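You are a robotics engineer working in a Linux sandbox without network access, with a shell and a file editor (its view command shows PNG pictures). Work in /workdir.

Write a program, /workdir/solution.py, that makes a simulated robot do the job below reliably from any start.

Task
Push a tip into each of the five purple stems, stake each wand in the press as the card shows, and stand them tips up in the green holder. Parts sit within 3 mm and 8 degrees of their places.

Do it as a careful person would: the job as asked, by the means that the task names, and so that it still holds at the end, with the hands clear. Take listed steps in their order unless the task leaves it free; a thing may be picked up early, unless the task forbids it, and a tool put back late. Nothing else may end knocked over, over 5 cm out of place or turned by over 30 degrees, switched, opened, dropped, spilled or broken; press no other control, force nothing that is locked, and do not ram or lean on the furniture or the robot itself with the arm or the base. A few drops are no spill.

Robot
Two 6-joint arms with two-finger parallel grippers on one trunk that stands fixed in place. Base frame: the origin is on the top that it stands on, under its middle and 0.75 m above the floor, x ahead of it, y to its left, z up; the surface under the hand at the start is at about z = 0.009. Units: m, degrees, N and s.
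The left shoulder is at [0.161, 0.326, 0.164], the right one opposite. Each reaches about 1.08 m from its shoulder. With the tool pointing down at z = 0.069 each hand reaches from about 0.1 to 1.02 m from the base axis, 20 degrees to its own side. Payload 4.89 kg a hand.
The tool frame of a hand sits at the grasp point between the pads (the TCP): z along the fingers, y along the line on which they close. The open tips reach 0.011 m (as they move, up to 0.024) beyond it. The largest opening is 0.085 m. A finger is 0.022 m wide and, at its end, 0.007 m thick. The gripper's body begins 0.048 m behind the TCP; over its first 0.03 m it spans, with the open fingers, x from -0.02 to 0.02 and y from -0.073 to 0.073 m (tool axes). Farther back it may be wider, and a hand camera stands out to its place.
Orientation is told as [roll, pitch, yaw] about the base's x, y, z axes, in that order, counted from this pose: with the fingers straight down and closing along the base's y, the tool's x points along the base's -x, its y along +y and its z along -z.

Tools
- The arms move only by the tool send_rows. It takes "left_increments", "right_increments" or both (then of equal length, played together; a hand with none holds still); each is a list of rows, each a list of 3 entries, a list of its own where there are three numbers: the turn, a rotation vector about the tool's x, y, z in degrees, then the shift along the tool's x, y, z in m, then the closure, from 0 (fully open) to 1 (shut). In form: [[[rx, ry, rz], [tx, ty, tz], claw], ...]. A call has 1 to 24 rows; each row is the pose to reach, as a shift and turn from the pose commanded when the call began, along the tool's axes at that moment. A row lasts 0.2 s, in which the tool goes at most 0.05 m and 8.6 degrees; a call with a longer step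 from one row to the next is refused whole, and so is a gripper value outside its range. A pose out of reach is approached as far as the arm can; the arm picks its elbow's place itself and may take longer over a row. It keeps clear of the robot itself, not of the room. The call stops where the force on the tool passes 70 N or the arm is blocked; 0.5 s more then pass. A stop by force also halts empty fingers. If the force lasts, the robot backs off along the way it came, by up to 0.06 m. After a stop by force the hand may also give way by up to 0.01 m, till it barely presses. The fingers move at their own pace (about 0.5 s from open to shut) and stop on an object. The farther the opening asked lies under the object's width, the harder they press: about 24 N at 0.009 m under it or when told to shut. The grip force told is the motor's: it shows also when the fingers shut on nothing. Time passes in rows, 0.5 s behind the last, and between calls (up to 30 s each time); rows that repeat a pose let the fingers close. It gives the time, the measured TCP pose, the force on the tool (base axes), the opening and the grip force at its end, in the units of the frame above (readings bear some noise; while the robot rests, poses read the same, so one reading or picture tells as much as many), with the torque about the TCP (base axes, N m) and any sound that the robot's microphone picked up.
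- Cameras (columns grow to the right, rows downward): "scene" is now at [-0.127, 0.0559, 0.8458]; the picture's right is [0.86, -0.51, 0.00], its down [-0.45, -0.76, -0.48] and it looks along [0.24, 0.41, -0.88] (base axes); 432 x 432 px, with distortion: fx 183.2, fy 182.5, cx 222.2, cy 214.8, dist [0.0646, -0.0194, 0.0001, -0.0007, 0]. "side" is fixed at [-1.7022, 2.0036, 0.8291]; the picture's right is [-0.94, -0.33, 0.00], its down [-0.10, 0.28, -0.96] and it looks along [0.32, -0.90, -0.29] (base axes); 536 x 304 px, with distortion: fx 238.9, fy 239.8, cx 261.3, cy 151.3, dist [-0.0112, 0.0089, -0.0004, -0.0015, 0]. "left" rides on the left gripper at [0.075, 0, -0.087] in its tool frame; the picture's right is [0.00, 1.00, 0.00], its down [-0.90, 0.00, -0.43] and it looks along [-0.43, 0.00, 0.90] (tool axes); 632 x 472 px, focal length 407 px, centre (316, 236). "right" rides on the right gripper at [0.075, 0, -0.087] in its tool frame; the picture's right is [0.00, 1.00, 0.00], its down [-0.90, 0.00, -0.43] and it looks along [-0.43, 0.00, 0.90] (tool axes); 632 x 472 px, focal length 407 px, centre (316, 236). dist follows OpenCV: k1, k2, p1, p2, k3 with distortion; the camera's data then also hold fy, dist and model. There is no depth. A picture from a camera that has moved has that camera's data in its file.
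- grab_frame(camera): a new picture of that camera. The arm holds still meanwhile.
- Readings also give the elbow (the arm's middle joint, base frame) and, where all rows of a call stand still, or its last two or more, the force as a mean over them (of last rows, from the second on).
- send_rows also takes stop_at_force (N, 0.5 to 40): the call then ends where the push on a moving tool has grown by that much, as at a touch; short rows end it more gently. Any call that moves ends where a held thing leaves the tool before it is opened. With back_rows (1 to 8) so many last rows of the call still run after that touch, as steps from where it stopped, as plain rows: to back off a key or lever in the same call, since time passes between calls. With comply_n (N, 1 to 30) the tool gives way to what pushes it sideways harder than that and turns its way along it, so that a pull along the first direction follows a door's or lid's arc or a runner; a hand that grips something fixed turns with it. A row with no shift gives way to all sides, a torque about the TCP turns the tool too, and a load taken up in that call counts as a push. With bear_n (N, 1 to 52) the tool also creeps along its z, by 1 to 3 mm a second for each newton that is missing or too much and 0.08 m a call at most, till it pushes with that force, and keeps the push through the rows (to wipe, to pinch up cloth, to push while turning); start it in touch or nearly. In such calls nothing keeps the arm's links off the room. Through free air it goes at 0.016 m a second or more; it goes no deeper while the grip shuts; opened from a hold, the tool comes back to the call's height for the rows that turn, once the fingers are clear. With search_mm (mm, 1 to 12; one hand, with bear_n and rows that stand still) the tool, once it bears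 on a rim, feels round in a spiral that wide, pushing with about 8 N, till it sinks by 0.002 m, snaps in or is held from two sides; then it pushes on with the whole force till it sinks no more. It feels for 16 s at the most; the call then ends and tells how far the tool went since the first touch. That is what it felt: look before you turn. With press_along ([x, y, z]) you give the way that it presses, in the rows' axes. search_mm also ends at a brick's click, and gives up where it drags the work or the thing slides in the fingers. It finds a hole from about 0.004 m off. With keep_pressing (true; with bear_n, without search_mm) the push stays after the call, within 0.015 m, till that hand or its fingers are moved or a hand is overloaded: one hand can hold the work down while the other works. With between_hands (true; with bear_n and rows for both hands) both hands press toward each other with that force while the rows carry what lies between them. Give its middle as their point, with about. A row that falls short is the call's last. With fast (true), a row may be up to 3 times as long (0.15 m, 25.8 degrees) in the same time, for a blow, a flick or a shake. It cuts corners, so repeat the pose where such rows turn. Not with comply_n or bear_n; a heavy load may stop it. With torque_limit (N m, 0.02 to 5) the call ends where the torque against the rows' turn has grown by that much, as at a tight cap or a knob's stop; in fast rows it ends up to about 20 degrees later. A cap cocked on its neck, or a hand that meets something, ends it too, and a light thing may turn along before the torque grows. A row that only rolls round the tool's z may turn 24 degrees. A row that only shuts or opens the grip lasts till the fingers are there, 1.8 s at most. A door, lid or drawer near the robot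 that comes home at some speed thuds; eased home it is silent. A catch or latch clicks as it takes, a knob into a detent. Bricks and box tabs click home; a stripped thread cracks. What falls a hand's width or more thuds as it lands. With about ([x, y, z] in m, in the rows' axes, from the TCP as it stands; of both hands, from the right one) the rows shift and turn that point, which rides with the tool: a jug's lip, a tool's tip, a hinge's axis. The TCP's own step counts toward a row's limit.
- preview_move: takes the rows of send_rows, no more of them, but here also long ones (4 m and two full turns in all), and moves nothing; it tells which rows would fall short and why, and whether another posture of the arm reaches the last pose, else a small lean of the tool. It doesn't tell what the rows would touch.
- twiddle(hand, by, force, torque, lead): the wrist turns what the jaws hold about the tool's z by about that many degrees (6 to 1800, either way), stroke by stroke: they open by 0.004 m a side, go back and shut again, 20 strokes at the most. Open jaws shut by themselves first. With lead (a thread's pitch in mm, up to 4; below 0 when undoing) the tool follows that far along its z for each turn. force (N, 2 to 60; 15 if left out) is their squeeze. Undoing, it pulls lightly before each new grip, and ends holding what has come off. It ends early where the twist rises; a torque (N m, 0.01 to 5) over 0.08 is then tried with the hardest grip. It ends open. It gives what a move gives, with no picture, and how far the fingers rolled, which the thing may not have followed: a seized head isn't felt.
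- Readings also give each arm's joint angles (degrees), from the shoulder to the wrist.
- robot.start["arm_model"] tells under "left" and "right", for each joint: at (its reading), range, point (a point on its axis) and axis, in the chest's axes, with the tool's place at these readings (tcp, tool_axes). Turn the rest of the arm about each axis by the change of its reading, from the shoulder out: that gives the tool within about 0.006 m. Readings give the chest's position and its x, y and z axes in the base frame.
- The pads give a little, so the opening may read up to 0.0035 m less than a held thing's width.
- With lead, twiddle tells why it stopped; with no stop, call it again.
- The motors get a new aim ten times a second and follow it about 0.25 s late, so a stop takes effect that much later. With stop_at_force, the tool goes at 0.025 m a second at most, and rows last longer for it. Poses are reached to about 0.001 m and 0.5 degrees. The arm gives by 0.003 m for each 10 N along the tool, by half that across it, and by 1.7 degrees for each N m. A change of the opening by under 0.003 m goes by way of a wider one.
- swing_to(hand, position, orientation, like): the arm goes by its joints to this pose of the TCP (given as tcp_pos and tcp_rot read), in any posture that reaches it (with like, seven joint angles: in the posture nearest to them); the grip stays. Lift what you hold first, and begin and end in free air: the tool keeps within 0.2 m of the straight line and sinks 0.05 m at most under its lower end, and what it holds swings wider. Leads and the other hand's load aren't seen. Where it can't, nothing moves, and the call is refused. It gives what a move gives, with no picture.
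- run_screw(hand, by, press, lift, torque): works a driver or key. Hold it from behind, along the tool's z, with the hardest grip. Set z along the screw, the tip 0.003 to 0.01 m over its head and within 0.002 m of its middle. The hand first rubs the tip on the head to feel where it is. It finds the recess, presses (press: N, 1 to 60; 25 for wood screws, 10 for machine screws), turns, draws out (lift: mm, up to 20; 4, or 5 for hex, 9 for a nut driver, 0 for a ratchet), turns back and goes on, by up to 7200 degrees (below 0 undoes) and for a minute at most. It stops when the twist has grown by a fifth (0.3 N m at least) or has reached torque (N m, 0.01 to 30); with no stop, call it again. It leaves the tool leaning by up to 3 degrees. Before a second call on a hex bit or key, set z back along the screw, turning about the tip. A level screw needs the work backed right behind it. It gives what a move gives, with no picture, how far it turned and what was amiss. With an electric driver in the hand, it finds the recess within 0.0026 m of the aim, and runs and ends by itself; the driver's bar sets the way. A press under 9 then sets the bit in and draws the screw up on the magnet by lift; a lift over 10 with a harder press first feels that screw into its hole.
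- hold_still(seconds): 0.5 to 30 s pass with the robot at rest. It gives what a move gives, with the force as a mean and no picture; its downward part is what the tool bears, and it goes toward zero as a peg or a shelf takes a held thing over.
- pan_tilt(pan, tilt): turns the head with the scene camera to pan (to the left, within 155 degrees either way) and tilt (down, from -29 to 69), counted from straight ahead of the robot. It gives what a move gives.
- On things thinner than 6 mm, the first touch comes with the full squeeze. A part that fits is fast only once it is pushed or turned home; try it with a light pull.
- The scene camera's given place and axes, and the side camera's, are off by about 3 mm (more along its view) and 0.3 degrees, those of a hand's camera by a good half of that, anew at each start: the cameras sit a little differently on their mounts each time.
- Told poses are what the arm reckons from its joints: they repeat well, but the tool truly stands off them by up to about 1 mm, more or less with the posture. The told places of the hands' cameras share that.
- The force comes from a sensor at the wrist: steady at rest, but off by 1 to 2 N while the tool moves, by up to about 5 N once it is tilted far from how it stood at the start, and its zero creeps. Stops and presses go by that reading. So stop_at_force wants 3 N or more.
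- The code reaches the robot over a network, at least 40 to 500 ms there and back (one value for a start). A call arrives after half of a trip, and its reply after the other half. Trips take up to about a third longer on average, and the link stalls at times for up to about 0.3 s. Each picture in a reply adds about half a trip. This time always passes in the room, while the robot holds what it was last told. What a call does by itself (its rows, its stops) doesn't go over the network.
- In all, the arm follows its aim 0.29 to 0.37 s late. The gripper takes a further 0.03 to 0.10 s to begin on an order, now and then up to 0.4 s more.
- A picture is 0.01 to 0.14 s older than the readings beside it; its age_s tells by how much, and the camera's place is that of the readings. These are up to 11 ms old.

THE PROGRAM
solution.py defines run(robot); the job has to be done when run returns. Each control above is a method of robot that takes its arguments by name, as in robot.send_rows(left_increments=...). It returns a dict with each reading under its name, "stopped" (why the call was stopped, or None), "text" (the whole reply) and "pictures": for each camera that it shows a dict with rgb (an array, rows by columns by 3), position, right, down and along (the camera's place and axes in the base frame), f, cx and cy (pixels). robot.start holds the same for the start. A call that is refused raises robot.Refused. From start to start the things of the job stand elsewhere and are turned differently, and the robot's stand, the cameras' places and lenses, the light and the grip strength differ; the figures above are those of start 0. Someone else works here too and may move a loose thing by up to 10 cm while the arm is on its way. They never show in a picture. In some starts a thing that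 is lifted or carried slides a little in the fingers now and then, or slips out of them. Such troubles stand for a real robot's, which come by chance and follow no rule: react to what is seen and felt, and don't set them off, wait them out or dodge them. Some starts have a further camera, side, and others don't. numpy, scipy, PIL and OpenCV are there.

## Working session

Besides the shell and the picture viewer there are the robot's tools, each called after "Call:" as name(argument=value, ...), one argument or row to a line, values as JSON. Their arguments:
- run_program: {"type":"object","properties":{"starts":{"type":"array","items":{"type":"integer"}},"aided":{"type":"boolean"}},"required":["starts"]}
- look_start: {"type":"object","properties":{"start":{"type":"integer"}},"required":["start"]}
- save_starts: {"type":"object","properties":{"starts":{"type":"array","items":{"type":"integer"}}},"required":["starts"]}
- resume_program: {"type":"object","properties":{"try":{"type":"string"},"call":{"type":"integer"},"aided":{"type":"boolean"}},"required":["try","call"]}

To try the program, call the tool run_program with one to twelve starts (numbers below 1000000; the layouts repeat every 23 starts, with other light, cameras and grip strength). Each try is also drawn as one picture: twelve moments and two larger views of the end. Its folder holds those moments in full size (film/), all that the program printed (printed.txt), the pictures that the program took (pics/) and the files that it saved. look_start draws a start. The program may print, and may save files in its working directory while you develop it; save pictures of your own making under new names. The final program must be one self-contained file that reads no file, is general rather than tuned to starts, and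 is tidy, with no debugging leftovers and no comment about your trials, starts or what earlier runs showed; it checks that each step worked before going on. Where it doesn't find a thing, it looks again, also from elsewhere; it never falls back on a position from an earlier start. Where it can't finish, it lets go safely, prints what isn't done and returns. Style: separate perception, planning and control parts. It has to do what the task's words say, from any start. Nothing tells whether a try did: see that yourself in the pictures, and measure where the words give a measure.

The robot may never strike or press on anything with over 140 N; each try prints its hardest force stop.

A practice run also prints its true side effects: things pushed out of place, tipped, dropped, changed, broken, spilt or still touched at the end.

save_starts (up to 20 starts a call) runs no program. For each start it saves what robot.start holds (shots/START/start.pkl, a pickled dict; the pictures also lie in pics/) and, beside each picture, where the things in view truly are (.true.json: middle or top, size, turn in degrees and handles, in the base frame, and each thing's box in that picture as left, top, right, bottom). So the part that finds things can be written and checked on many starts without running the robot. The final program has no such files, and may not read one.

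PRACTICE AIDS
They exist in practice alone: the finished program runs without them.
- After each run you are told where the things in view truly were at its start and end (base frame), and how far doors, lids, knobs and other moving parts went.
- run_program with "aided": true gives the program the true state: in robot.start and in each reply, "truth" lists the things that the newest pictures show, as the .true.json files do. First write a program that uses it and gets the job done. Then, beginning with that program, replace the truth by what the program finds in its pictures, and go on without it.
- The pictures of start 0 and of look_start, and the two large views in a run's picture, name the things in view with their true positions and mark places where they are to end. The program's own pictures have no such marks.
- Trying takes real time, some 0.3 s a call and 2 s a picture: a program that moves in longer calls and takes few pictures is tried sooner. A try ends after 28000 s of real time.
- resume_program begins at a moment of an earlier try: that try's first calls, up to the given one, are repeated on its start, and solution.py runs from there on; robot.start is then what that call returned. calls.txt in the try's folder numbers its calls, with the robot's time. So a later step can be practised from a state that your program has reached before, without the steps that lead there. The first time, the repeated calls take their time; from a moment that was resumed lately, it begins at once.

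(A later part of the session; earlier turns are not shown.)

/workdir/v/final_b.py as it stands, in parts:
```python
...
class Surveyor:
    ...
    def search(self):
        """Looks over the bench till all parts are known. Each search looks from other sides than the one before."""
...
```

View /workdir/runs/052_start114/film.png

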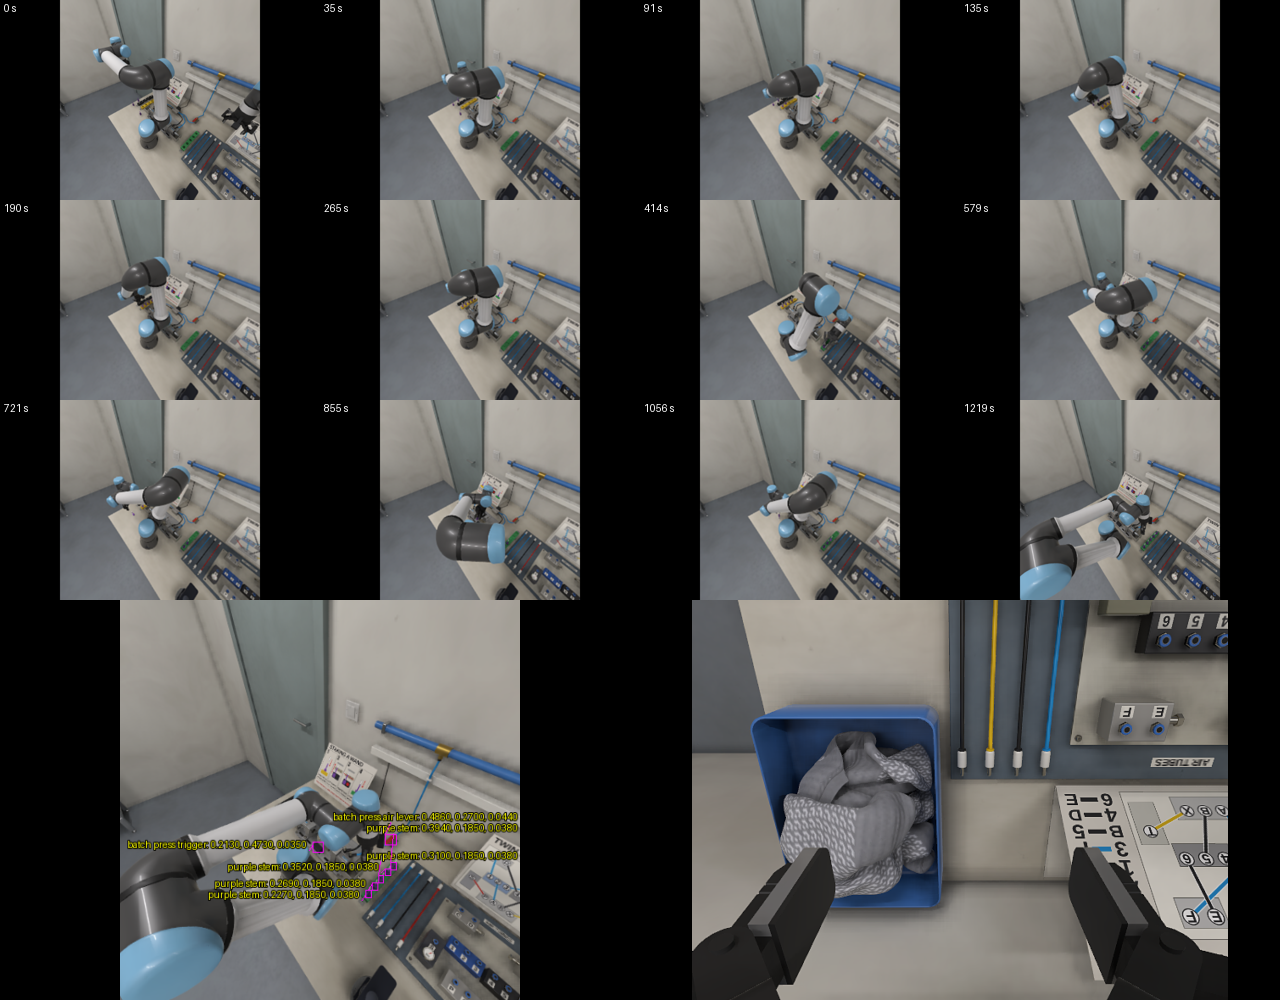

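```bash
cd /workdir; cat pl.py cr.py; ls runs/052_start117 runs/052_start117/pics | head -20; ls runs/052_start117/pics | wc -l; head -30 runs/052_start117/calls.txt
```

```text
# list pictures of a final run: tool position in station frame
import glob,json,sys,numpy as np,re
from scipy.spatial.transform import Rotation as R
Y0={**{k:.07 for k in(2,5,11,15)},**{k:.37 for k in(4,7,17)},**{k:.42 for k in(1,3,6,9,18,21)},10:.52}
def pics(d):
    y0=Y0.get(int(d.split('start')[1])%23,.47);G=[l.split() for l in open(d+'/calls.txt') if 'grab' in l]
    M=R.from_euler('y',-25.5,degrees=True).as_matrix()@R.from_euler('z',90,degrees=True).as_matrix()
    for f in sorted(glob.glob(d+'/pics/*_left.json'))[1:]:
        j=json.load(open(f));C=np.c_[j['right'],j['down'],j['along']];T=C@M.T;p=j['position']-T@[.075,0,-.087]+T[:,2]*.024-[.25,y0,0]
        n=int(re.search(r'(\d+)_left',f)[1]);yield n,f,(p*1000).round().astype(int),np.degrees(np.arccos(min(1,-T[2,2]))),G[n-1][:2] if n<=len(G) else ''
if __name__=='__main__':
    a,b=(int(x) for x in sys.argv[2:4]) if len(sys.argv)>2 else (0,999)
    print('; '.join('%d:%d,%d,%d/%d'%(n,*p,t) for n,f,p,t,g in pics(sys.argv[1]) if a<=n<=b))
# cr.py out cols size scale  dir:pic:x,y,z(mm, station) ...
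import sys,cv2,json,numpy as np
from pl import Y0
out,cols,sz,sc=sys.argv[1],int(sys.argv[2]),int(sys.argv[3]),float(sys.argv[4]);ims=[]
for a in sys.argv[5:]:
    d,ns,p=a.split(':');y0=Y0.get(int(d.split('_')[1])%23,.47);p=np.array(p.split(','),float)/1000+(.25,y0,0)
    for n in ns.split(','):
        f='runs/%s/pics/%03d_left'%(d.replace('_','_start'),int(n));j=json.load(open(f+'.json'));s=(p-j['position'])@np.c_[j['right'],j['down'],j['along']]
        im=cv2.getRectSubPix(cv2.imread(f+'.png'),(sz,sz),(316+407*s[0]/s[2],236+407*s[1]/s[2]));im=cv2.resize(im,None,fx=sc,fy=sc,interpolation=cv2.INTER_CUBIC)
        cv2.putText(im,d[4:]+':'+n,(4,16),0,0.55,(0,255,255),2);ims.append(im)
while len(ims)%cols: ims.append(ims[0]*0)
cv2.imwrite(out,np.vstack([np.hstack(ims[i:i+cols]) for i in range(0,len(ims),cols)]))
runs/052_start117:
calls.txt
film
film.png
pics
printed.txt
solution.py

runs/052_start117/pics:
000_left.json
000_left.png
000_right.json
000_right.png
000_scene.json
000_scene.png
000_side.json
000_side.png
004_scene.json
004_scene.png
010_left.json
276
1 5.6 s send_rows
2 7.0 s send_rows
3 7.3 s grab_frame
4 16.5 s send_rows
5 22.4 s send_rows
6 24.3 s send_rows
7 24.6 s grab_frame
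8 30.4 s send_rows
9 30.7 s grab_frame
10 34.1 s send_rows
11 34.4 s grab_frame
12 37.8 s send_rows
13 38.1 s grab_frame
14 44.3 s send_rows
15 48.3 s send_rows
16 48.6 s grab_frame
17 53.3 s send_rows
18 53.5 s grab_frame
19 75.0 s send_rows
20 80.0 s send_rows
21 80.2 s grab_frame
22 80.8 s grab_frame
23 82.4 s send_rows
24 84.7 s send_rows
25 86.2 s send_rows
26 87.6 s send_rows
27 89.8 s send_rows
28 95.8 s send_rows
29 98.3 s send_rows
30 99.5 s send_rows
```

```bash
cd /workdir && python3 pl.py runs/052_start117; cat lib.py; cat src/22_parts.py
```

```text
10:54,-264,107/0; 13:22,301,180/0; 15:47,299,99/3; 18:25,321,167/10; 22:65,301,153/0; 25:45,272,152/0; 29:-80,272,57/50; 31:-80,272,57/50; 48:-144,104,119/10; 51:-120,126,113/4; 55:-157,90,118/5; 61:111,433,56/54; 69:-21,284,71/35; 76:-20,284,94/35; 80:-156,114,58/24; 81:-156,114,58/24; 98:-138,86,119/10; 100:-157,115,113/4; 103:-113,62,113/4; 108:-180,78,56/44; 117:21,284,71/44; 123:21,284,94/44; 125:17,384,81/15; 132:60,285,71/15; 138:60,286,94/15; 140:81,215,81/0; 147:145,285,71/0; 160:145,286,95/0; 162:74,239,54/34; 170:103,286,71/55; 184:102,286,94/55; 195:-25,286,100/20; 211:18,286,99/9; 229:88,356,115/0; 232:74,390,114/4; 235:73,320,113/4; 245:62,285,99/0; 265:142,347,119/10; 268:173,332,113/4; 270:109,356,113/4; 279:102,286,98/0; 307:142,294,119/10; 309:107,286,112/4; 311:173,310,113/4; 334:208,284,119/10; 337:212,320,113/4; 340:213,251,113/4; 359:206,279,119/10; 363:232,303,113/4; 366:187,251,113/4; 382:111,272,118/10; 384:141,257,113/4; 386:76,280,113/4; 388:159,184,119/10; 390:139,212,114/4; 394:183,160,113/4; 410:149,185,119/10; 412:115,177,112/4; 414:180,201,113/4; 431:161,180,120/10; 433:166,212,113/4; 437:166,143,113/4; 454:159,170,119/10; 457:183,194,112/4; 460:138,142,113/4; 476:145,171,119/10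; 478:175,156,113/4; 480:111,180,113/4; 482:178,223,118/10; 484:209,207,113/4; 486:144,231,113/4; 505:150,181,119/10; 507:130,210,113/4; 510:174,157,113/4; 528:138,187,119/10; 530:104,179,113/4; 532:169,202,113/4; 535:149,180,119/10; 537:153,213,113/4; 540:153,144,113/4; 543:102,280,76/69; 550:-31,15,91/22; 552:-32,16,60/21; 565:-28,15,84/22; 568:-30,17,87/29; 575:-27,-284,55/60; 580:-27,-284,78/60; 583:59,280,77/70; 590:-31,16,91/21; 600:-151,177,115/30; 602:-128,196,119/15; 605:-103,170,113/4; 609:-127,157,56/44; 616:104,287,71/45; 625:104,288,93/45; 629:103,278,76/69; 637:-32,16,91/22; 639:-32,16,60/22; 652:-29,14,84/22; 654:-29,17,87/29; 661:16,-284,54/59; 666:16,-285,78/59; 670:17,279,77/70; 679:-31,15,91/22; 681:-32,16,60/22; 694:-29,16,84/21; 696:-35,17,90/34; 703:61,-285,53/54; 708:59,-286,76/55; 712:-24,286,92/14; 719:103,286,71/14; 724:102,286,93/14; 728:101,279,77/70; 735:-32,15,91/22; 737:-32,16,60/22; 749:-28,16,84/21; 751:-35,16,90/39; 758:103,-284,52/50; 767:102,-285,75/50; 783:138,172,120/10; 785:169,156,113/4; 787:104,180,112/4; 789:177,223,118/10; 792:209,207,113/4; 794:145,231,113/4; 796:147,184,119/10; 798:128,212,113/4; 801:172,160,113/4; 804:138,186,119/10; 806:104,178,113/4; 809:168,201,113/4; 811:96,-226,152/9; 813:27,-226,152/9
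import glob,re,pickle,time
exec(''.join(open(f).read() for f in sorted(glob.glob('/workdir/src/*.py'))))
def log(*a): pass
np.set_printoptions(precision=4,suppress=True,linewidth=170)
def loadviews(f):
    out={}
    for v in pickle.load(open(f,'rb')):
        V=View(v['picture'],Pose(*v['tool']),v['gap']);V.told=V.camera;V.camera=V.tool*CAMERA_MOUNT;V.truth=v.get('truth');out[v['name']]=V
    return out
def calib(V):
    vs=[V[k] for k in 'abcde'];S=sight_station(vs[:2])
    m,rack,sup=calibrate(vs,S*Pose(RACK_Y['yellow']*Y,np.eye(3)),2)
    V['g'].camera=V['g'].tool*m
    g,_=fit_fixture([V['g']],'green',rack*Pose(-0.57*Y,np.eye(3)),(0.006,0.001,0.0002,0.3),(20,10,4,2))
    y=unit((rack.p-g.p)*(1,1,0));rack=Pose(rack.p*(1,1,0),np.c_[np.cross(y,Z),y,Z])
    m,rack,sup=calibrate(vs,rack,0.02)
    for v in V.values(): v.camera=v.tool*m
    return m,rack
def loadv(f):
    d=pickle.load(open(f,'rb'));d['picture']['rgb']=cv2.imdecode(d['png'],1)
    V=View(d['picture'],Pose(*d['tool']),d['gap']);V.camera=V.tool*Pose(*d['mount']);V.truth=d['truth'];V.d=d
    V.hold=d['hold'] and Rod(*d['hold']);V.station=Pose(*d['station']);V.card=Pose(*d['card']);return V
def loadw(V):
    A=ArmModel(pickle.load(open('/workdir/shots/0/start.pkl','rb'))['arm_model']['left'],np.array([0,0,0.164]))
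    W=World(A,V.station,V.d['body']);W.card=V.card
    W.stems=[Part(Rod(*p[0]),*p[1:]) for p in V.d['stems']];W.tips=[Part(Rod(*p[0]),*p[1:]) for p in V.d['tips']];return W
exec(open('/workdir/gd.py').read())
import json
def loadp(d,n,gap=FULL_GAP):
    f='/workdir/runs/%s/pics/%03d_left'%(d.replace('_','_start'),n);j=json.load(open(f+'.json'));j['rgb']=cv2.imread(f+'.png')[:,:,::-1].copy()
    V=View(j,None,gap);V.tool=V.camera*CAMERA_MOUNT.inverse();return V
STEM_SOLIDS = [np.r_[drum(CAP_R - 0.0007, 0, CAP_LEN), drum(CAP_R, 0.0007, CAP_LEN)],
               drum(SHAFT_R, CAP_LEN, STEM_LEN - 0.0003)]
STEM_CORE = np.r_[drum(0.7 * CAP_R, 0.003, CAP_LEN - 0.002)[::6], np.outer(np.linspace(0.027, 0.051, 12), Z)]
STEM_ENDS = np.array([0, STEM_LEN])


def directions(count):
    """Unit vectors spread evenly over the sphere."""
    heights = np.linspace(-1, 1, count)
    return np.array([np.sqrt(1 - z * z) * heading(137.508 * k) + z * Z for k, z in enumerate(heights)])


def nudged(rod, values):
    """The rod shifted, and turned about a point near its middle."""
    pivot = rod.at(0.02)
    return Rod(rod.foot - pivot, rod.axis).moved(Pose.of(values).shifted(pivot))


def placing(rod):
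    """For fits: gives the pose of the nudged rod before a view's camera."""
    return lambda values, view: view.camera.inverse() * rod_frame(nudged(rod, values))


def fit_stem(views, rod, spread, shown, reaches=(8, 4, 2.5, 2)):
    """The stem near this rod, and its fit."""
    fit = fit_outline(views, "purple", STEM_SOLIDS, placing(rod), spread, reaches, shown)
    return nudged(rod, fit.values), fit


def uncovered(rod, tipped):
    """Tells which points of a stem are not down in a rack's hole, in the shade at its foot or behind its tip."""
    floor = RACK_TOP + 0.002 if rod.lean < 45 and rod.foot[2] > HOLE_FLOOR / 2 else 0.002
    top = STEM_LEN - 0.001 if tipped else np.inf
    return lambda points: (rod_frame(rod).apply(points)[:, 2] > floor) & (points[:, 2] < top)


def crossing(origins, rays):
    """The point nearest to all rays, and how far it is from the farthest."""
    flat = np.eye(3) - rays[:, :, None] * rays[:, None, :]
    point = np.linalg.solve(flat.sum(0) + 1e-9 * np.eye(3), np.einsum("kij,kj->i", flat, origins))
    return point, norm(np.einsum("kij,kj->ki", flat, point - origins)).max()


class Shadow:
    """What is purple in a view, leaving out the drawings on the card."""

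    def __init__(self, view, card):
        self.view = view
        mask = ndimage.binary_closing(view.mask("purple"), iterations=2)
        for patch in blobs(ndimage.binary_fill_holes(mask) & ~mask, 1):
            mask[patch[:, 1], patch[:, 0]] = np.median(view.rgb[patch[:, 1], patch[:, 0]]) < 50
        self.mask = mask.astype(np.float32)
        self.open = np.zeros(mask.shape, np.uint8)
        self.open[2:-2, 2:-2] = 1
        self.hide(view.tool, gripper_solids(view.gap))
        self.hide(card, [np.array([(share * CARD_RISE[0], y, share * CARD_RISE[1])
                                   for share in np.linspace(0.25, 1, 12)
                                   for y in np.linspace(-CARD_HALF, CARD_HALF, 20)])])

    def hide(self, pose, solids):
        for solid in solids:
            seen = self.view.camera.local(pose.apply(solid))
            pixels = self.view.pixels(seen[seen[:, 2] > 0.01])
            if len(pixels) > 2:
                cv2.fillConvexPoly(self.open, cv2.convexHull(np.round(pixels).astype(np.int32)), 0)

    def caps(self):
        """For each thick spot, the ray to it and how far off it would be if it were a cap."""
        depth = cv2.GaussianBlur(ndimage.distance_transform_edt(self.mask), (0, 0), 1.5)
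        spots = np.argwhere((depth > 4) & (depth == ndimage.maximum_filter(depth, 11)))
        return [(self.view.rays(spot[::-1])[0], CAP_R * self.view.focal[0] / (depth[tuple(spot)] + 1))
                for spot in spots]

    def votes(self, points):
        """For each point 1 on purple, -1 off it and 0 out of sight."""
        seen = self.view.camera.local(points)
        pixels = self.view.pixels(seen)
        return (2 * sample(self.mask, pixels) - 1) * sample(self.open, pixels) * self.view.unscreened(seen)

    def vote(self, rod):
        return self.votes(rod_frame(rod).apply(STEM_CORE)).mean()


def guess_stems(shadows):
    """For each place where two views agree on a cap, rods that point the ways that are most purple."""
    caps = [(shadow.view.camera.p, *cap) for shadow in shadows for cap in shadow.caps()]
    ways = directions(700)
    for pair in itertools.combinations(caps, 2):
        origins, rays, ranges = (np.array(part) for part in zip(*pair))
        if norm(origins[0] - origins[1]) < 0.03:
            continue
        middle, miss = crossing(origins, rays)
        sizes = norm(middle - origins) / ranges
        if miss < 0.003 and 0 < middle[2] < 0.12 and sizes.min() > 0.55 and sizes.max() < 1.7:
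            shafts = middle + ways[:, None] * np.linspace(0.014, 0.041, 10)[:, None]
            scores = sum(np.maximum(shadow.votes(shafts), -0.5).mean(1) for shadow in shadows)
            scores -= 9 * (shafts[:, -1, 2] < -0.002)
            peaks = [k for k in np.argsort(-scores)[:80] if scores[k] == scores[ways @ ways[k] > 0.9].max()]
            yield [Rod(middle - CAP_LEN / 2 * ways[k], ways[k]) for k in peaks[:3]]


def parallax(views, point):
    """The widest angle between the lines of sight to the point."""
    return max((angle_between(point - a.camera.p, point - b.camera.p) for a in views for b in views), default=0)


def resting_poses(rod):
    """Poses with the cap near this rod's in which a stem stands or lies flat on the bench, the plate or a rack."""
    cap = rod.at(CAP_LEN / 2)
    for level, (axis, height) in itertools.product(LEVELS, ((Z, CAP_LEN / 2), (unit(rod.axis * (1, 1, 0)), CAP_R))):
        if abs(cap[2] - level - height) < 0.007 and angle_between(axis, rod.axis) < 50:
            yield Rod(np.r_[cap[:2], level + height] - CAP_LEN / 2 * axis, axis)


def likeliest_stem(views, guess, tipped):
    """The stem near the guess that fits the views best, rather one at rest than a leaning one; and its support."""
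    def support(fit):
        return min(fit.support(), fit.support(CAP_LEN + 0.001) + 0.25)

    rod, _ = fit_stem(views, guess, (0.003,) * 3 + (10,) * 3, uncovered(guess, tipped), (8, 4))
    rod, fit = fit_stem(views, rod, (0.003,) * 3 + (10,) * 3, uncovered(rod, tipped), (6, 3, 2))
    sunk = rod_frame(rod).apply(np.concatenate(STEM_SOLIDS))[:, 2].min() < -0.003
    results = [(rod, 0 if sunk else support(fit) - 0.06)]
    for resting in resting_poses(rod):
        resting, fit = fit_stem(views, resting, (0.003, 0.003, 0.0003, 0, 0, 5), uncovered(resting, tipped),
                                (8, 5, 3, 2))
        results.append((resting, support(fit)))
    return max(results, key=lambda result: result[1])


def find_stems(views, card, tipped):
    """Every stem that at least two of the views show, however it stands or lies."""
    shadows = [Shadow(view, card) for view in views]

    def votes(rod):
        return np.array([shadow.vote(rod) for shadow in shadows])

    def showing(rod, least):
        return list(itertools.compress(views, votes(rod) > least))

    def fits(guesses):
        for guess in guesses:
            if len(showing(guess, 0.1)) > 1:
                rod, support = likeliest_stem(showing(guess, 0), guess, tipped)
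                log("   stem?", rod.foot.round(4), rod.axis.round(2), round(support, 2), votes(rod).round(1))  # dev
                if support > (0.66 if votes(rod).sum() > 1.3 else 0.76) and parallax(showing(rod, 0.2), rod.foot) > 15:
                    yield rod, support + 0.1 * votes(rod).sum()
                    if support > 0.8:
                        return

    stems = []
    for guesses in sorted(guess_stems(shadows), key=lambda rods: -np.maximum(votes(rods[0]), 0).sum()):
        rod, _ = max(fits(guesses), key=lambda result: result[1], default=(None, 0))
        if rod:
            stems.append(rod)
            for shadow in shadows:
                shadow.hide(rod_frame(rod), STEM_SOLIDS)
    return stems


def shows(view, rod):
    """Whether a stem at this rod would be in plain sight."""
    points = rod.at(np.linspace(0, STEM_LEN, 20))
    return np.mean(in_sight(view, view.project(points)) & view.unscreened(view.camera.local(points))) > 0.7


def refit_stem(view, rod, tipped):
    """The stem as this one view shows it, if it is still within a few millimetres of the rod; else None."""
    sight = unit(rod.at(CAP_LEN) - view.camera.p)
    sideways = unit(np.cross(sight, Z))
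    ways = np.array([sideways, np.cross(sideways, sight if sight[2] > -0.45 else Z)])

    def moved(values):
        return nudged(rod, np.r_[values[:2] @ ways, values[2] * Z])

    fit = fit_outline([view], "purple", STEM_SOLIDS, lambda values, _: view.camera.inverse() * rod_frame(moved(values)),
                      (0.001, 0.001, 2), (9, 6, 4, 2.5, 2), uncovered(rod, tipped))
    supports = fit.support(), fit.support(CAP_LEN + 0.001, unseen=1), fit.support(STEM_LEN - 0.001, unseen=1)
    log("   refit", ((moved(fit.values).foot - rod.foot) * 1000).round(2), np.round(supports, 2), len(fit.points))  # dev
    return moved(fit.values) if supports[0] > 0.68 and min(supports) > 0.35 and len(fit.points) > 20 else None


def fit_held_stem(view, hold, tipped):
    """How the stem sits in the tool's frame, and whether it has slid from where it was gripped."""
    view = view.from_tool()
    around = view.project(hold.foot) + lattice(range(-45, 46, 5), range(-45, 46, 5))
    mirroring = sample(view.mask("green").astype(np.float32), around).mean() > 0.02
    low, high = CAP_LEN / 2 if mirroring else -np.inf, STEM_LEN - 0.001 * tipped

    def fitted(rod, slide, twist):
        def purple(points):
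            x, y, z = np.abs(rod_frame(rod).apply(points)).T
            lit = (x > PAD_HALF + 0.001) | (y < view.gap / 2 - 0.003) | (z > finger_reach(view.gap) + 0.001)
            return lit & (low < points[:, 2]) & (points[:, 2] < high)

        found, fit = fit_stem([view], rod, (slide, 0.0005, slide, 0.3, twist, 0.3), purple, (5, 3, 2))
        return found, fit.error() + 15 * norm(found.foot - hold.foot), len(fit.points)

    unmoved, error, count = fitted(hold, 0.0003, 0.3)
    log("   count", count)  # dev
    if count < 20:
        return hold, False
    slides = lattice(np.arange(-0.009, 0.007, 0.003), (-0.004, 0, 0.006, 0.012)) if error > 1.5 else ()
    slid, least, _ = min((fitted(nudged(hold, (x, 0, z, 0, 0, 0)), 0.002, 2) for x, z in slides),
                         key=lambda result: result[1], default=(hold, error, count))
    log("   held", round(error, 2), round(least, 2), ((slid.foot - hold.foot) * 1000).round(1), round(angle_between(slid.axis, hold.axis), 1))  # dev
    if least < min(1.5, error - 0.9) and max(norm(slid.at(STEM_ENDS) - hold.at(STEM_ENDS))) > 0.003:
        return slid, True
    return (unmoved if error < 1.5 else hold), False


TIP_PROFILE = [(0.0021, SHANK_LEN), (0.0026, 0.011), (HEAD_R, 0.015), (0.0023, 0.021), (0.0012, TIP_LEN - 0.0004)]
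TIP_SOLIDS = [drum(SHANK_R, 0.0002, SHANK_LEN), np.concatenate([drum(radius, z, z) for radius, z in TIP_PROFILE])]


def fit_tip(views, rod, spread, floor=-1.0, reaches=(4, 2.5, 2)):
    fit = fit_outline(views, "white", TIP_SOLIDS, placing(rod), spread, reaches,
                      lambda points: rod_frame(rod).apply(points)[:, 2] > floor)
    return nudged(rod, fit.values), fit


def streaks(view):
    """For each small bright streak, the rays to its two ends."""
    white = view.strength("white")
    above = cv2.morphologyEx(white, cv2.MORPH_TOPHAT, cv2.getStructuringElement(cv2.MORPH_ELLIPSE, (15, 15)))
    peak = cv2.dilate(above, np.ones((7, 7)))
    found = []
    for patch in blobs((above > 0.1 * white + 4) & (above > 0.45 * peak), 25):
        spreads, ways = np.linalg.eigh(np.cov(patch.T))
        along = (patch - patch.mean(0)) @ ways[:, 1]
        if spreads[1] > 4 * spreads[0] > 2 and np.ptp(along) < 80:
            found.append(view.rays(patch.mean(0) + np.outer([along.min(), along.max()], ways[:, 1])))
    return found


def guess_tips(views):
    """Rods where two views agree on a bright streak of a tip's length."""
    sights = [(view.camera.p, streaks(view)) for view in views]
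    for (first, some), (second, others) in itertools.combinations(sights, 2):
        for one, other, order in itertools.product(some, others, (1, -1)):
            if abs(unit(np.cross(one.sum(0), other.sum(0))) @ (first - second)) > 0.003:
                continue
            ends, misses = zip(*(crossing(np.array([first, second]), np.array(rays))
                                 for rays in zip(one, other[::order])))
            middle, axis = np.mean(ends, axis=0), unit(ends[1] - ends[0])
            if max(misses) < 0.003 and 0.019 < norm(ends[1] - ends[0]) < 0.032 and -0.002 < middle[2] < 0.09:
                yield Rod(middle - TIP_LEN / 2 * axis, axis)


def bright_width(views, rod, lengths):
    """How wide the bright streak along the rod is at these lengths."""
    widths = []
    for view in views:
        points = rod.at(np.asarray(lengths))
        pixels = view.project(points)
        metre = 1000 * (view.project(points + 0.001 * unit(np.cross(rod.axis, points - view.camera.p))) - pixels)
        edges = [find_edges(view.strength("white"), pixels + side * 0.0016 * metre, side * unit(metre), 3)[0]
                 for side in (1, -1)]
        widths += list((0.0032 + sum(edges) / norm(metre))[in_sight(view, pixels)])
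    return np.median(widths) if widths else np.inf


def shank_first(views, rod):
    """The rod or its reverse, whichever has the thinner end at its foot."""
    rods = (rod, Rod(rod.at(TIP_LEN), -rod.axis))
    log("   ends", [round(1000 * bright_width(views, rod, np.linspace(0.003, 0.005, 5)), 2) for rod in rods])  # dev
    return min(rods, key=lambda rod: bright_width(views, rod, np.linspace(0.003, 0.005, 5)))


def likeliest_tip(views, guess):
    """The tip near the guess that fits the views best, rather one that lies flat; and its support."""
    rod, fit = fit_tip(views, guess, (0.002,) * 3 + (8,) * 3)
    if fit.support() < 0.65:
        return rod, 0
    rod, fit = fit_tip(views, shank_first(views, rod), (0.001,) * 3 + (4,) * 3)
    support, middle, axis = fit.support(), rod.at(TIP_LEN / 2), unit(rod.axis * (1, 1, 0))
    log("   tip?", middle.round(4), rod.axis.round(2), round(support, 2))  # dev
    for level in HEAD_R + 0.0002 + np.array(LEVELS):
        if abs(rod.axis[2]) < 0.55 and abs(middle[2] - level) < 0.006:
            flat = Rod(np.r_[middle[:2], level] - TIP_LEN / 2 * axis, axis)
            flat, _ = fit_tip(views, flat, (0.002, 0.002, 0, 0, 0, 5))
            flat, fit = fit_tip(views, shank_first(views, flat), (0.001, 0.001, 0, 0, 0, 3))
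            if fit.support() > support - 0.25:
                return flat, max(support, fit.support())
    return rod, support - 0.08


def find_tips(views, known):
    """Every loose tip that at least two of the views show, away from the known capsules."""
    def apart(rod):
        return Capsules(taken).distance(rod.at([TIP_LEN / 2]))[0] > 0.001

    tips, taken = [], list(known)
    for guess in filter(apart, guess_tips(views)):
        rod, support = likeliest_tip(views, guess)
        if support > 0.8 and apart(rod):
            tips.append(rod)
            taken += part_capsules(rod, TIP_LEN)
    return tips


def find_card(views, station):
    """The card's pose from the red line along its foot, or None."""
    usual = station * Pose(np.r_[CARD_FOOT, 0], np.eye(3))
    pixels = [(view, np.argwhere(view.mask("red"))[:, ::-1]) for view in views]
    points = usual.local(np.concatenate([np.zeros((0, 3))] + [
        view.on_level(some, CARD_LINE[2]) for view, some in pixels if len(some)]))
    points = points[(np.abs(points[:, 0]) < 0.12) & (np.abs(points[:, 1]) < CARD_HALF + 0.1)]
    if len(points) < 100:
        return None
    bands = []
    for angle in np.arange(-30, 30.1, 0.5):
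        counts, edges = np.histogram(points @ heading(angle), np.arange(-0.2, 0.2, 0.001))
        counts = ndimage.gaussian_filter1d(counts.astype(float), 2)
        bands.append((counts.max(), angle, edges[np.argmax(counts)]))
    _, angle, far = max(bands)
    spans = np.sort(points[np.abs(points @ heading(angle) - far) < 0.004] @ heading(angle + 90))
    line = max(np.split(spans, np.nonzero(np.diff(spans) > 0.015)[0] + 1), key=len)
    if np.ptp(line) < 0.08:
        return None
    end = spans[spans < line[0] + 2 * CARD_LINE[1]][-3]
    return usual * level_pose((0, 0, 0, angle)) * Pose(np.r_[far - CARD_LINE[0], end - CARD_LINE[1], 0], np.eye(3))
```

```bash
cd /workdir && python3 cr.py m.png 5 150 2 052_117:307,309,311:150,295,20 052_117:334,337,340:208,284,5 052_117:359,363:208,280,5 052_117:388,390,394:155,182,5 052_117:410,431,454,476,505,528,535,783,796:150,180,5
```

```text
(no output)
```

View /workdir/m.png

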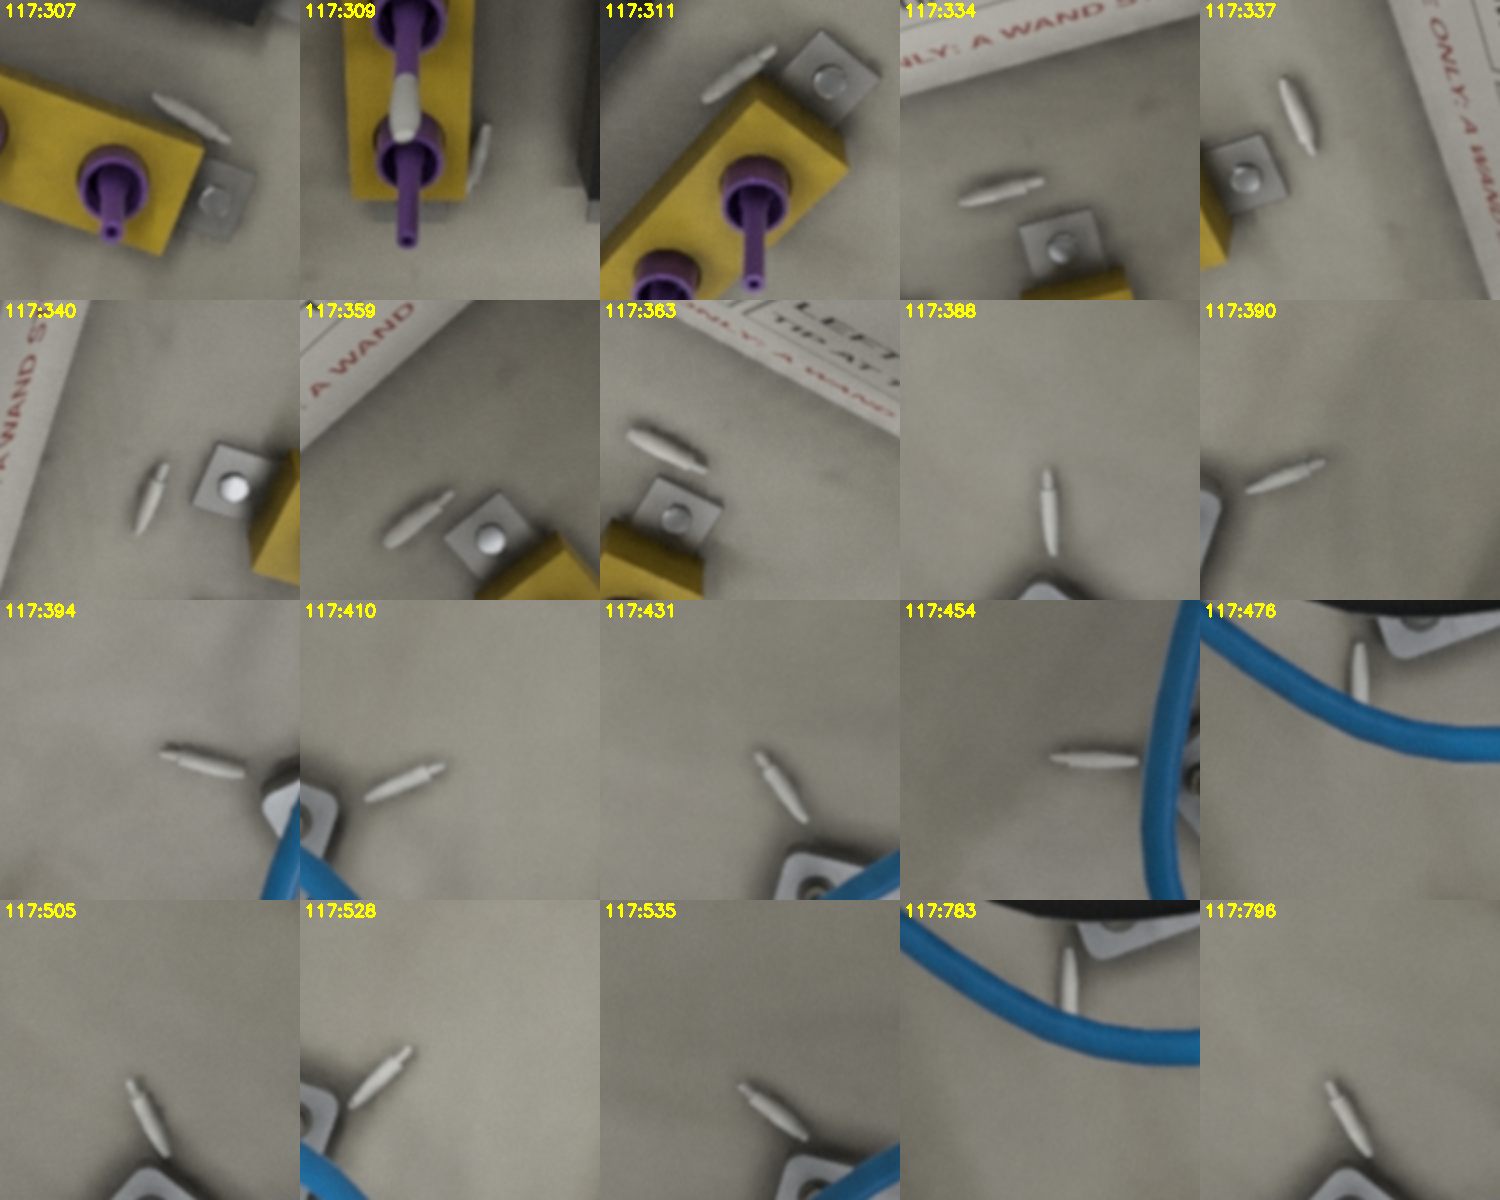

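```bash
cd /workdir && cat t_plan.py tw.py mkres.py dev.py gd.py; python3 - <<'E'
import glob,re
d='runs/052_start117'
G=[l.split() for l in open(d+'/calls.txt')]
gi=[g for g in G if 'grab' in g[-1]]
P=sorted(int(re.search(r'(\d+)_',f.split('/')[-1])[1]) for f in glob.glob(d+'/pics/*.json') if not f.split('/')[-1].startswith('000'))
m=dict(zip([g[0] for g in gi],P))
t=0;out=[]
for g in G:
    n=int(g[0]);dt=float(g[1])-t;t=float(g[1])
    if 225<n<500: out.append('\n[%d pic %d t=%.0f]'%(n,m[g[0]],t) if g[0] in m else '%.1f'%dt)
print(' '.join(out))
E
```

```text
from lib import *
import sys
A=ArmModel(pickle.load(open('shots/0/start.pkl','rb'))['arm_model']['left'],np.array([0,0,0.164]))
BODY=pickle.load(open('runs/020_start4/v007.pkl','rb'))['body']
exec(open('gd.py').read())
def desc(W,t): return 'NONE' if t is None else '%s/c%.1f/h%d'%(gd(t.grip),t.cost,round((W.station.local(t.target.foot)[0]+0.024)/0.042))
FAIL=[]
class Sim:
    def __init__(s,W): s.W=W;s.cur=Pose(np.array([0.35,0.6,0.3]),TOOL_DOWN);s.out=[]
    def do(s,p,t):
        W=s.W;s.out.append(('FREE ' if t and t.grip.frees else '')+desc(W,t))
        if t is None: return
        P=Planner(A,W.obstacles(),t.grip.opening)
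        if not P.way(s.cur,raised(t.pick,HOVER)): s.out.append('NOWAY1');FAIL.append((P,s.cur,raised(t.pick,HOVER)))
        P=Planner(A,W.obstacles(p),t.grip.width,part_capsules(p.rod.moved(t.pick.inverse()),p.length))
        if not P.way(raised(t.pick,0.03),raised(t.place,0.03)): s.out.append('NOWAY2');FAIL.append((P,raised(t.pick,0.03),raised(t.place,0.03)))
        s.cur=raised(t.place,HOVER);p.rod=Rod(t.target.foot-0.001*Z,t.target.axis)
def sim(W,rest=True):
    S=Sim(W);do=S.do;out=S.out;W.tips=[Part(h,TIP_LEN) for h in W.holes('black')]
    def seat(p,c): p.rod=min(W.holes(c),key=lambda h:norm(h.foot-p.rod.foot))
    t0=time.time()
    for _ in range(9):
        loose=[p for p in W.stems if not W.stands_in(p,'yellow')]
        if not loose: break
        p,t=W.plan_racking(S.cur,loose);do(p,t)
        if t and t.grip.frees: continue
        if t: seat(p,'yellow')
        else: out.append('%s%s'%(W.station.local(p.rod.foot).round(3),p.rod.axis.round(2)));p.rod=W.free_holes('yellow',p)[0]
    out.append('%.0fs'%(time.time()-t0))
    if not rest: return ' '.join(out)
    t0=time.time();out.append('\n  tips');W.stems.sort(key=lambda p:p.rod.foot[0])
    for p,tip in list(zip(W.stems,W.tips)):
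        do(tip,W.plan(S.cur,tip,W.tipping(p)));W.tips.remove(tip);p.length=WAND_LEN
    out.append('%.0fs\n  wands'%(time.time()-t0));t0=time.time()
    for p in W.stems[::-1]:
        t=W.plan(S.cur,p,W.laying())
        if t is None:
            out.append('MOVE');do(p,W.plan(S.cur,p,W.standing(W.free_holes('yellow')[::-1])));seat(p,'yellow');t=W.plan(S.cur,p,W.laying())
        do(p,t);p.rod=W.groove();do(p,W.plan(S.cur,p,W.standing(W.free_holes('green',p))));seat(p,'green');out.append('|')
    return ' '.join(out)+' %.0fs'%(time.time()-t0)
def w2():
    s,c,st=pickle.load(open('w2.pkl','rb'));W=World(A,Pose(*s),BODY);W.card=Pose(*c);W.stems=[Part(Rod(*r),STEM_LEN) for r in st];return W
def empty(y):
    W=World(A,Pose(np.array([0.25,y,0]),np.eye(3)),BODY);W.card=W.station*level_pose((0.25,0.225,0,0));return W
def scatter(seed,y0=None,lying=0.4):
    g=np.random.default_rng(seed);y=g.choice([0.07,0.07,0.37,0.42,0.47,0.52]);W=empty(y0 or y)
    W.card=W.station*level_pose((0.25+g.uniform(-0.03,0.03),0.225+g.uniform(-0.015,0.01),0,g.uniform(-5,5)))
    while len(W.stems)<5:
        c=W.station.apply((g.uniform(-0.11,0.22),g.uniform(0.19,0.42),0));a=heading(g.uniform(0,360))
        r=Rod(c-0.027*a+CAP_R*Z,a) if g.random()<lying else Rod(c,Z)
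        ob=W.obstacles();ob.boxes=ob.boxes[ob.boxes[:,5]>0];S=capsule_spheres(part_capsules(r,STEM_LEN))
        if min((ob.distance(S[:,:3]*(1,1,0)+z*Z)-0.009).min() for z in (0.001,0.02,0.04,0.06,0.08))>0.002 and norm((S[:,:3]-A.base)[:,:2]).min()>0.095 and W.station.local(r.at(0.01))[1]<0.415: W.stems.append(Part(r,STEM_LEN))
    return W
if __name__=='__main__':
    for s in range(int(sys.argv[1]),int(sys.argv[2])):
        W=scatter(s);o=sim(W,False)
        if 'NO' in o or 'FREE' in o: print(s,W.station.p[1],o,flush=True)
# offline tip recovery logic
from t_drop import *
class H:
    aim=CUR
class FH:
    def __init__(s,W,out): s.W=W;s.out=out
    def push_tip(s,tip,stem,t): s.out.append('PUSH %s c%.1f %s'%(gd(t.grip),t.cost,ways(s.W,tip,t)));s.W.tips.remove(tip);stem.length=WAND_LEN
    def lay_aside(s,p,t): s.out.append('aside %s c%.1f %s'%(gd(t.grip),t.cost,ways(s.W,p,t)));p.rod=Rod(t.target.foot-0.001*Z,t.target.axis)
    def stand(s,p,t,c): p.rod=min(s.W.holes(c),key=lambda h:norm(h.foot-t.target.foot));s.out.append('move%d'%round((s.W.station.local(p.rod.foot)[0]+0.024)/0.042))
    def fish(s,p,t): s.out.append('fish');p.rod=Rod(s.W.clear_spots(p)[0].foot-0.001*Z,s.W.clear_spots(p)[0].axis)
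def play(W):
    J=Job.__new__(Job);out=[];J.world=W;J.hand=H;J.handler=FH(W,out)
    for _ in range(8):
        bare=[s for s in W.stems if s.length==STEM_LEN]
        if not bare or not W.tips: break
        s=bare[0];t0=time.process_time()
        if s.dead_ends==2: W.stems=bare;out.append('(wands away)')
        if s.dead_ends>2: out.append('FAIL');break
        try: J.fit_tip(s);s.dead_ends=0
        except DeadEnd as e:
            s.dead_ends+=1;out.append('DE')
            for t in W.tips: t.lost=False
        out[-1]+=' %.0fs,'%(time.process_time()-t0)
    return ' '.join(out)
if __name__=='__main__':
  for k in range(int(sys.argv[1]),int(sys.argv[2])):
    W,p=case('tip',k);print(k,W.station.p[1],(W.station.local(p.rod.at(0.014))*1000).round().astype(int),round(bearing_of(p.rod.axis)),play(W),flush=True)
# usage: python3 mkres.py runs/X/vNNN.pkl [python code run after load]  -> builds dev solution that starts from that state
import sys,os
open('resume.py','w').write('''
def _prepare(self):
    d=pickle.load(open(%r,'rb'))
    A=ArmModel(pickle.load(open('/workdir/shots/0/start.pkl','rb'))['arm_model']['left'],np.array([0,0,0.164]))
    W=self.world=World(A,Pose(*d['station']),d['body']);W.card=Pose(*d['card'])
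    W.stems=[Part(Rod(*p[0]),*p[1:]) for p in d['stems']];W.tips=[Part(Rod(*p[0]),*p[1:]) for p in d['tips']]
    self.mover=Mover(self.hand,W);self.mover.mount=Pose(*d['mount'])
    self.surveyor,self.handler=Surveyor(self.mover),Handler(self.mover)
    %s
Job.prepare=_prepare
'''%(os.path.abspath(sys.argv[1]),sys.argv[2] if len(sys.argv)>2 else ''))
os.system('python3 build.py dev.py resume.py '+' '.join(sys.argv[3:]))
import pickle,time,traceback
np.set_printoptions(suppress=True)
_LOG=open('log.txt','w');_TR=open('trace.txt','w');_N=[0];_R=[None]
def log(*a):
    print('%6.1f'%(_R[0].clock if _R[0] else 0),*a,file=_LOG,flush=True)
class _Tap:
    def __init__(s,robot): s.r=robot;s.start=robot.start;s.Refused=robot.Refused;s.truth=None;s.clock=0;s.n=0
    def __getattr__(s,k):
        f=getattr(s.r,k)
        def call(**kw):
            r=f(**kw);s.n+=1;s.clock=r.get('clock',s.clock)
            if k=='grab_frame': s.truth=r.get('truth')
            elif 'left_tcp_pos' in r: print(s.n,s.clock,len(kw.get('left_increments',[])),(np.array(r['left_tcp_pos'])*1000).round(1),r['left_tcp_rot'],r['left_force'],r['left_finger_gap'],r['left_grasp_force'],(r['stopped'] or '')[:70],*[l for l in r['text'].splitlines() if l.startswith('heard')],file=_TR,flush=True)
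            if 'heard' in r['text'] and 'thud' in r['text']: log('THUD')
            return r
        return call
def record(mover,picture,view):
    tap=_R[0];w=mover.world;R=lambda r:None if r is None else (r.foot,r.axis)
    d=dict(picture={k:v for k,v in picture.items() if k!='rgb'},png=cv2.imencode('.png',picture['rgb'])[1],tool=(view.tool.p,view.tool.R),gap=view.gap,mount=(mover.mount.p,mover.mount.R),truth=tap.truth,hold=R(mover.hold),
      length=mover.part and mover.part.length,station=(w.station.p,w.station.R),card=(w.card.p,w.card.R),body=w.body,
      stems=[(R(p.rod),p.length,p.staked,p.lost) for p in w.stems],tips=[(R(p.rod),p.length,False,p.lost) for p in w.tips])
    pickle.dump(d,open('v%03d.pkl'%tap.n,'wb'))
    o=''
    if tap.truth:
        if mover.part:
            tip=mover.part.length==TIP_LEN;c=mover.hold.moved(view.tool).at(0.014 if tip else 0.027)
            ts=[t for t in tap.truth if t['name']==('doe foot tip' if tip else 'purple stem')]
            if ts:
                t=min(ts,key=lambda t:norm(t['centre']-c));e=(t['centre']-c)*1000
                if norm(e)<25: o+=' TRUE held off %s tilt %s/%.0f%s'%(e.round(1),t.get('tilt'),mover.hold.moved(view.tool).lean,' SLIDE' if norm(e)>2 else '')
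        o+=''.join(' %s=%s'%(t['name'][:5],t['now']) for t in tap.truth if t.get('moves')=='slides' and t['now']>0.0005)
    log('  view',tap.n,o)
_run=run
def run(robot):
    import builtins
    _R[0]=_Tap(robot);p=builtins.print
    def pr(*a,**k):
        p(*a,**k)
        if 'file' not in k: log('PRINT',*a)
    globals()['print']=pr
    try: _run(_R[0])
    except Exception: log(traceback.format_exc());raise
def live(r,press):
    o=''
    for t in r.get('truth') or []:
        if t['name']=='purple stem' and abs(t['centre'][1]-press.p[1])<0.1: o+=' w%s t%s'%(np.round((np.array(t['centre'])-(0.25,round(press.p[1],2),0))*1000).astype(int),t.get('tilt'))
        if t.get('moves')=='slides': o+=' %s=%.1f'%(t['name'][0],t['now']*1000)
    return o
def gd(g):
    R=g.tool.R;e=g.tool.apply(finger_reach(g.width)*Z)*1000
    if abs(R[2,1])>0.9: return 'end%d%+d'%(g.width*1000,e[0])
    return 's%d@%d%+d'%(round(np.degrees(np.arctan2(R[2,0],-R[2,2]))),round(e[2]),round(-e[1]))+('C' if g.width>0.01 else '')+('n' if g.opening<0.014 else '')+('k%d' % round(np.degrees(np.arcsin(R[2,1]))) if abs(R[2,1])>0.01 else '')
def gd(g):
    R=g.tool.R;e=g.tool.apply(finger_reach(g.width)*Z)*1000
    if abs(R[2,1])>0.9: return 'end%d%+d'%(g.width*1000,e[0])
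    return 's%d@%d%+d'%(round(np.degrees(np.arctan2(R[2,0],-R[2,2]))),round(e[2]),round(-e[1]))+('C' if g.width>0.01 else '')+('n' if g.opening<0.014 else '')+('k%d' % round(np.degrees(np.arcsin(R[2,1]))) if abs(R[2,1])>0.01 else '')
4.1 
[227 pic 268 t=560] 6.0 
[229 pic 270 t=566] 5.2 2.5 1.6 1.2 2.4 1.5 2.0 3.1 
[238 pic 279 t=586] 2.4 2.0 2.1 2.0 3.1 1.7 2.2 3.7 1.6 1.2 2.3 1.5 2.0 2.9 1.3 2.7 1.2 1.2 1.5 1.5 1.2 1.3 2.3 3.3 1.4 
[264 pic 307 t=636] 4.1 
[266 pic 309 t=640] 6.0 
[268 pic 311 t=647] 10.3 5.9 2.9 1.6 1.3 2.2 2.2 1.4 1.3 1.2 1.5 1.4 2.2 4.1 2.5 1.6 2.3 5.8 1.5 1.4 
[289 pic 334 t=702] 6.0 4.2 
[292 pic 337 t=712] 6.0 2.9 
[295 pic 340 t=721] 10.6 5.8 2.5 1.6 1.3 2.3 1.7 1.3 1.3 1.4 1.9 1.7 1.6 1.7 5.9 3.0 1.4 
[313 pic 359 t=769] 6.1 4.6 
[316 pic 363 t=780] 6.0 2.9 
[319 pic 366 t=789] 8.0 3.1 1.6 1.3 2.3 1.8 1.3 1.3 1.2 1.9 2.0 4.4 3.7 1.6 
[334 pic 382 t=825] 4.1 
[336 pic 384 t=829] 6.0 
[338 pic 386 t=835] 14.7 
[340 pic 388 t=850] 4.0 
[342 pic 390 t=855] 6.1 2.8 
[345 pic 394 t=864] 31.6 5.0 1.7 1.2 2.3 1.4 1.3 1.5 1.6 1.6 1.7 5.8 1.1 1.8 
[360 pic 410 t=924] 4.1 
[362 pic 412 t=928] 6.0 
[364 pic 414 t=934] 31.6 5.9 2.0 1.7 1.3 2.2 1.6 1.2 1.4 1.2 6.0 1.5 7.9 4.6 1.7 
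[380 pic 431 t=1007] 3.8 
[382 pic 433 t=1011] 6.0 2.9 
[385 pic 437 t=1020] 31.6 6.1 4.0 1.7 1.2 2.4 1.5 1.3 1.5 1.9 1.7 1.6 6.1 4.8 1.5 
[401 pic 454 t=1089] 6.0 4.7 
[404 pic 457 t=1100] 6.1 2.9 
[407 pic 460 t=1109] 31.8 3.5 1.7 1.2 2.3 1.4 1.3 1.3 1.6 1.5 1.8 1.7 3.5 1.7 
[422 pic 476 t=1166] 4.1 
[424 pic 478 t=1170] 6.0 
[426 pic 480 t=1177] 12.1 
[428 pic 482 t=1189] 4.2 
[430 pic 484 t=1193] 6.0 
[432 pic 486 t=1200] 31.6 3.7 1.7 1.2 2.3 1.4 1.3 1.3 1.2 1.3 1.7 1.4 1.7 1.6 6.0 3.0 1.5 
[450 pic 505 t=1264] 4.1 
[452 pic 507 t=1268] 6.0 2.9 
[455 pic 510 t=1277] 31.8 5.4 1.9 1.3 2.4 1.4 1.3 1.2 1.2 1.7 1.6 1.7 1.6 5.9 1.3 1.4 
[472 pic 528 t=1341] 4.1 
[474 pic 530 t=1345] 6.0 
[476 pic 532 t=1351] 33.0 
[478 pic 535 t=1384] 3.8 
[480 pic 537 t=1389] 6.1 3.0 
[483 pic 540 t=1398] 10.3 5.4 
[486 pic 543 t=1414] 1.6 2.2 1.5 2.1 6.1 5.0 
[493 pic 550 t=1433] 2.7 
[495 pic 552 t=1436] 2.2 2.5 2.3 1.2
```

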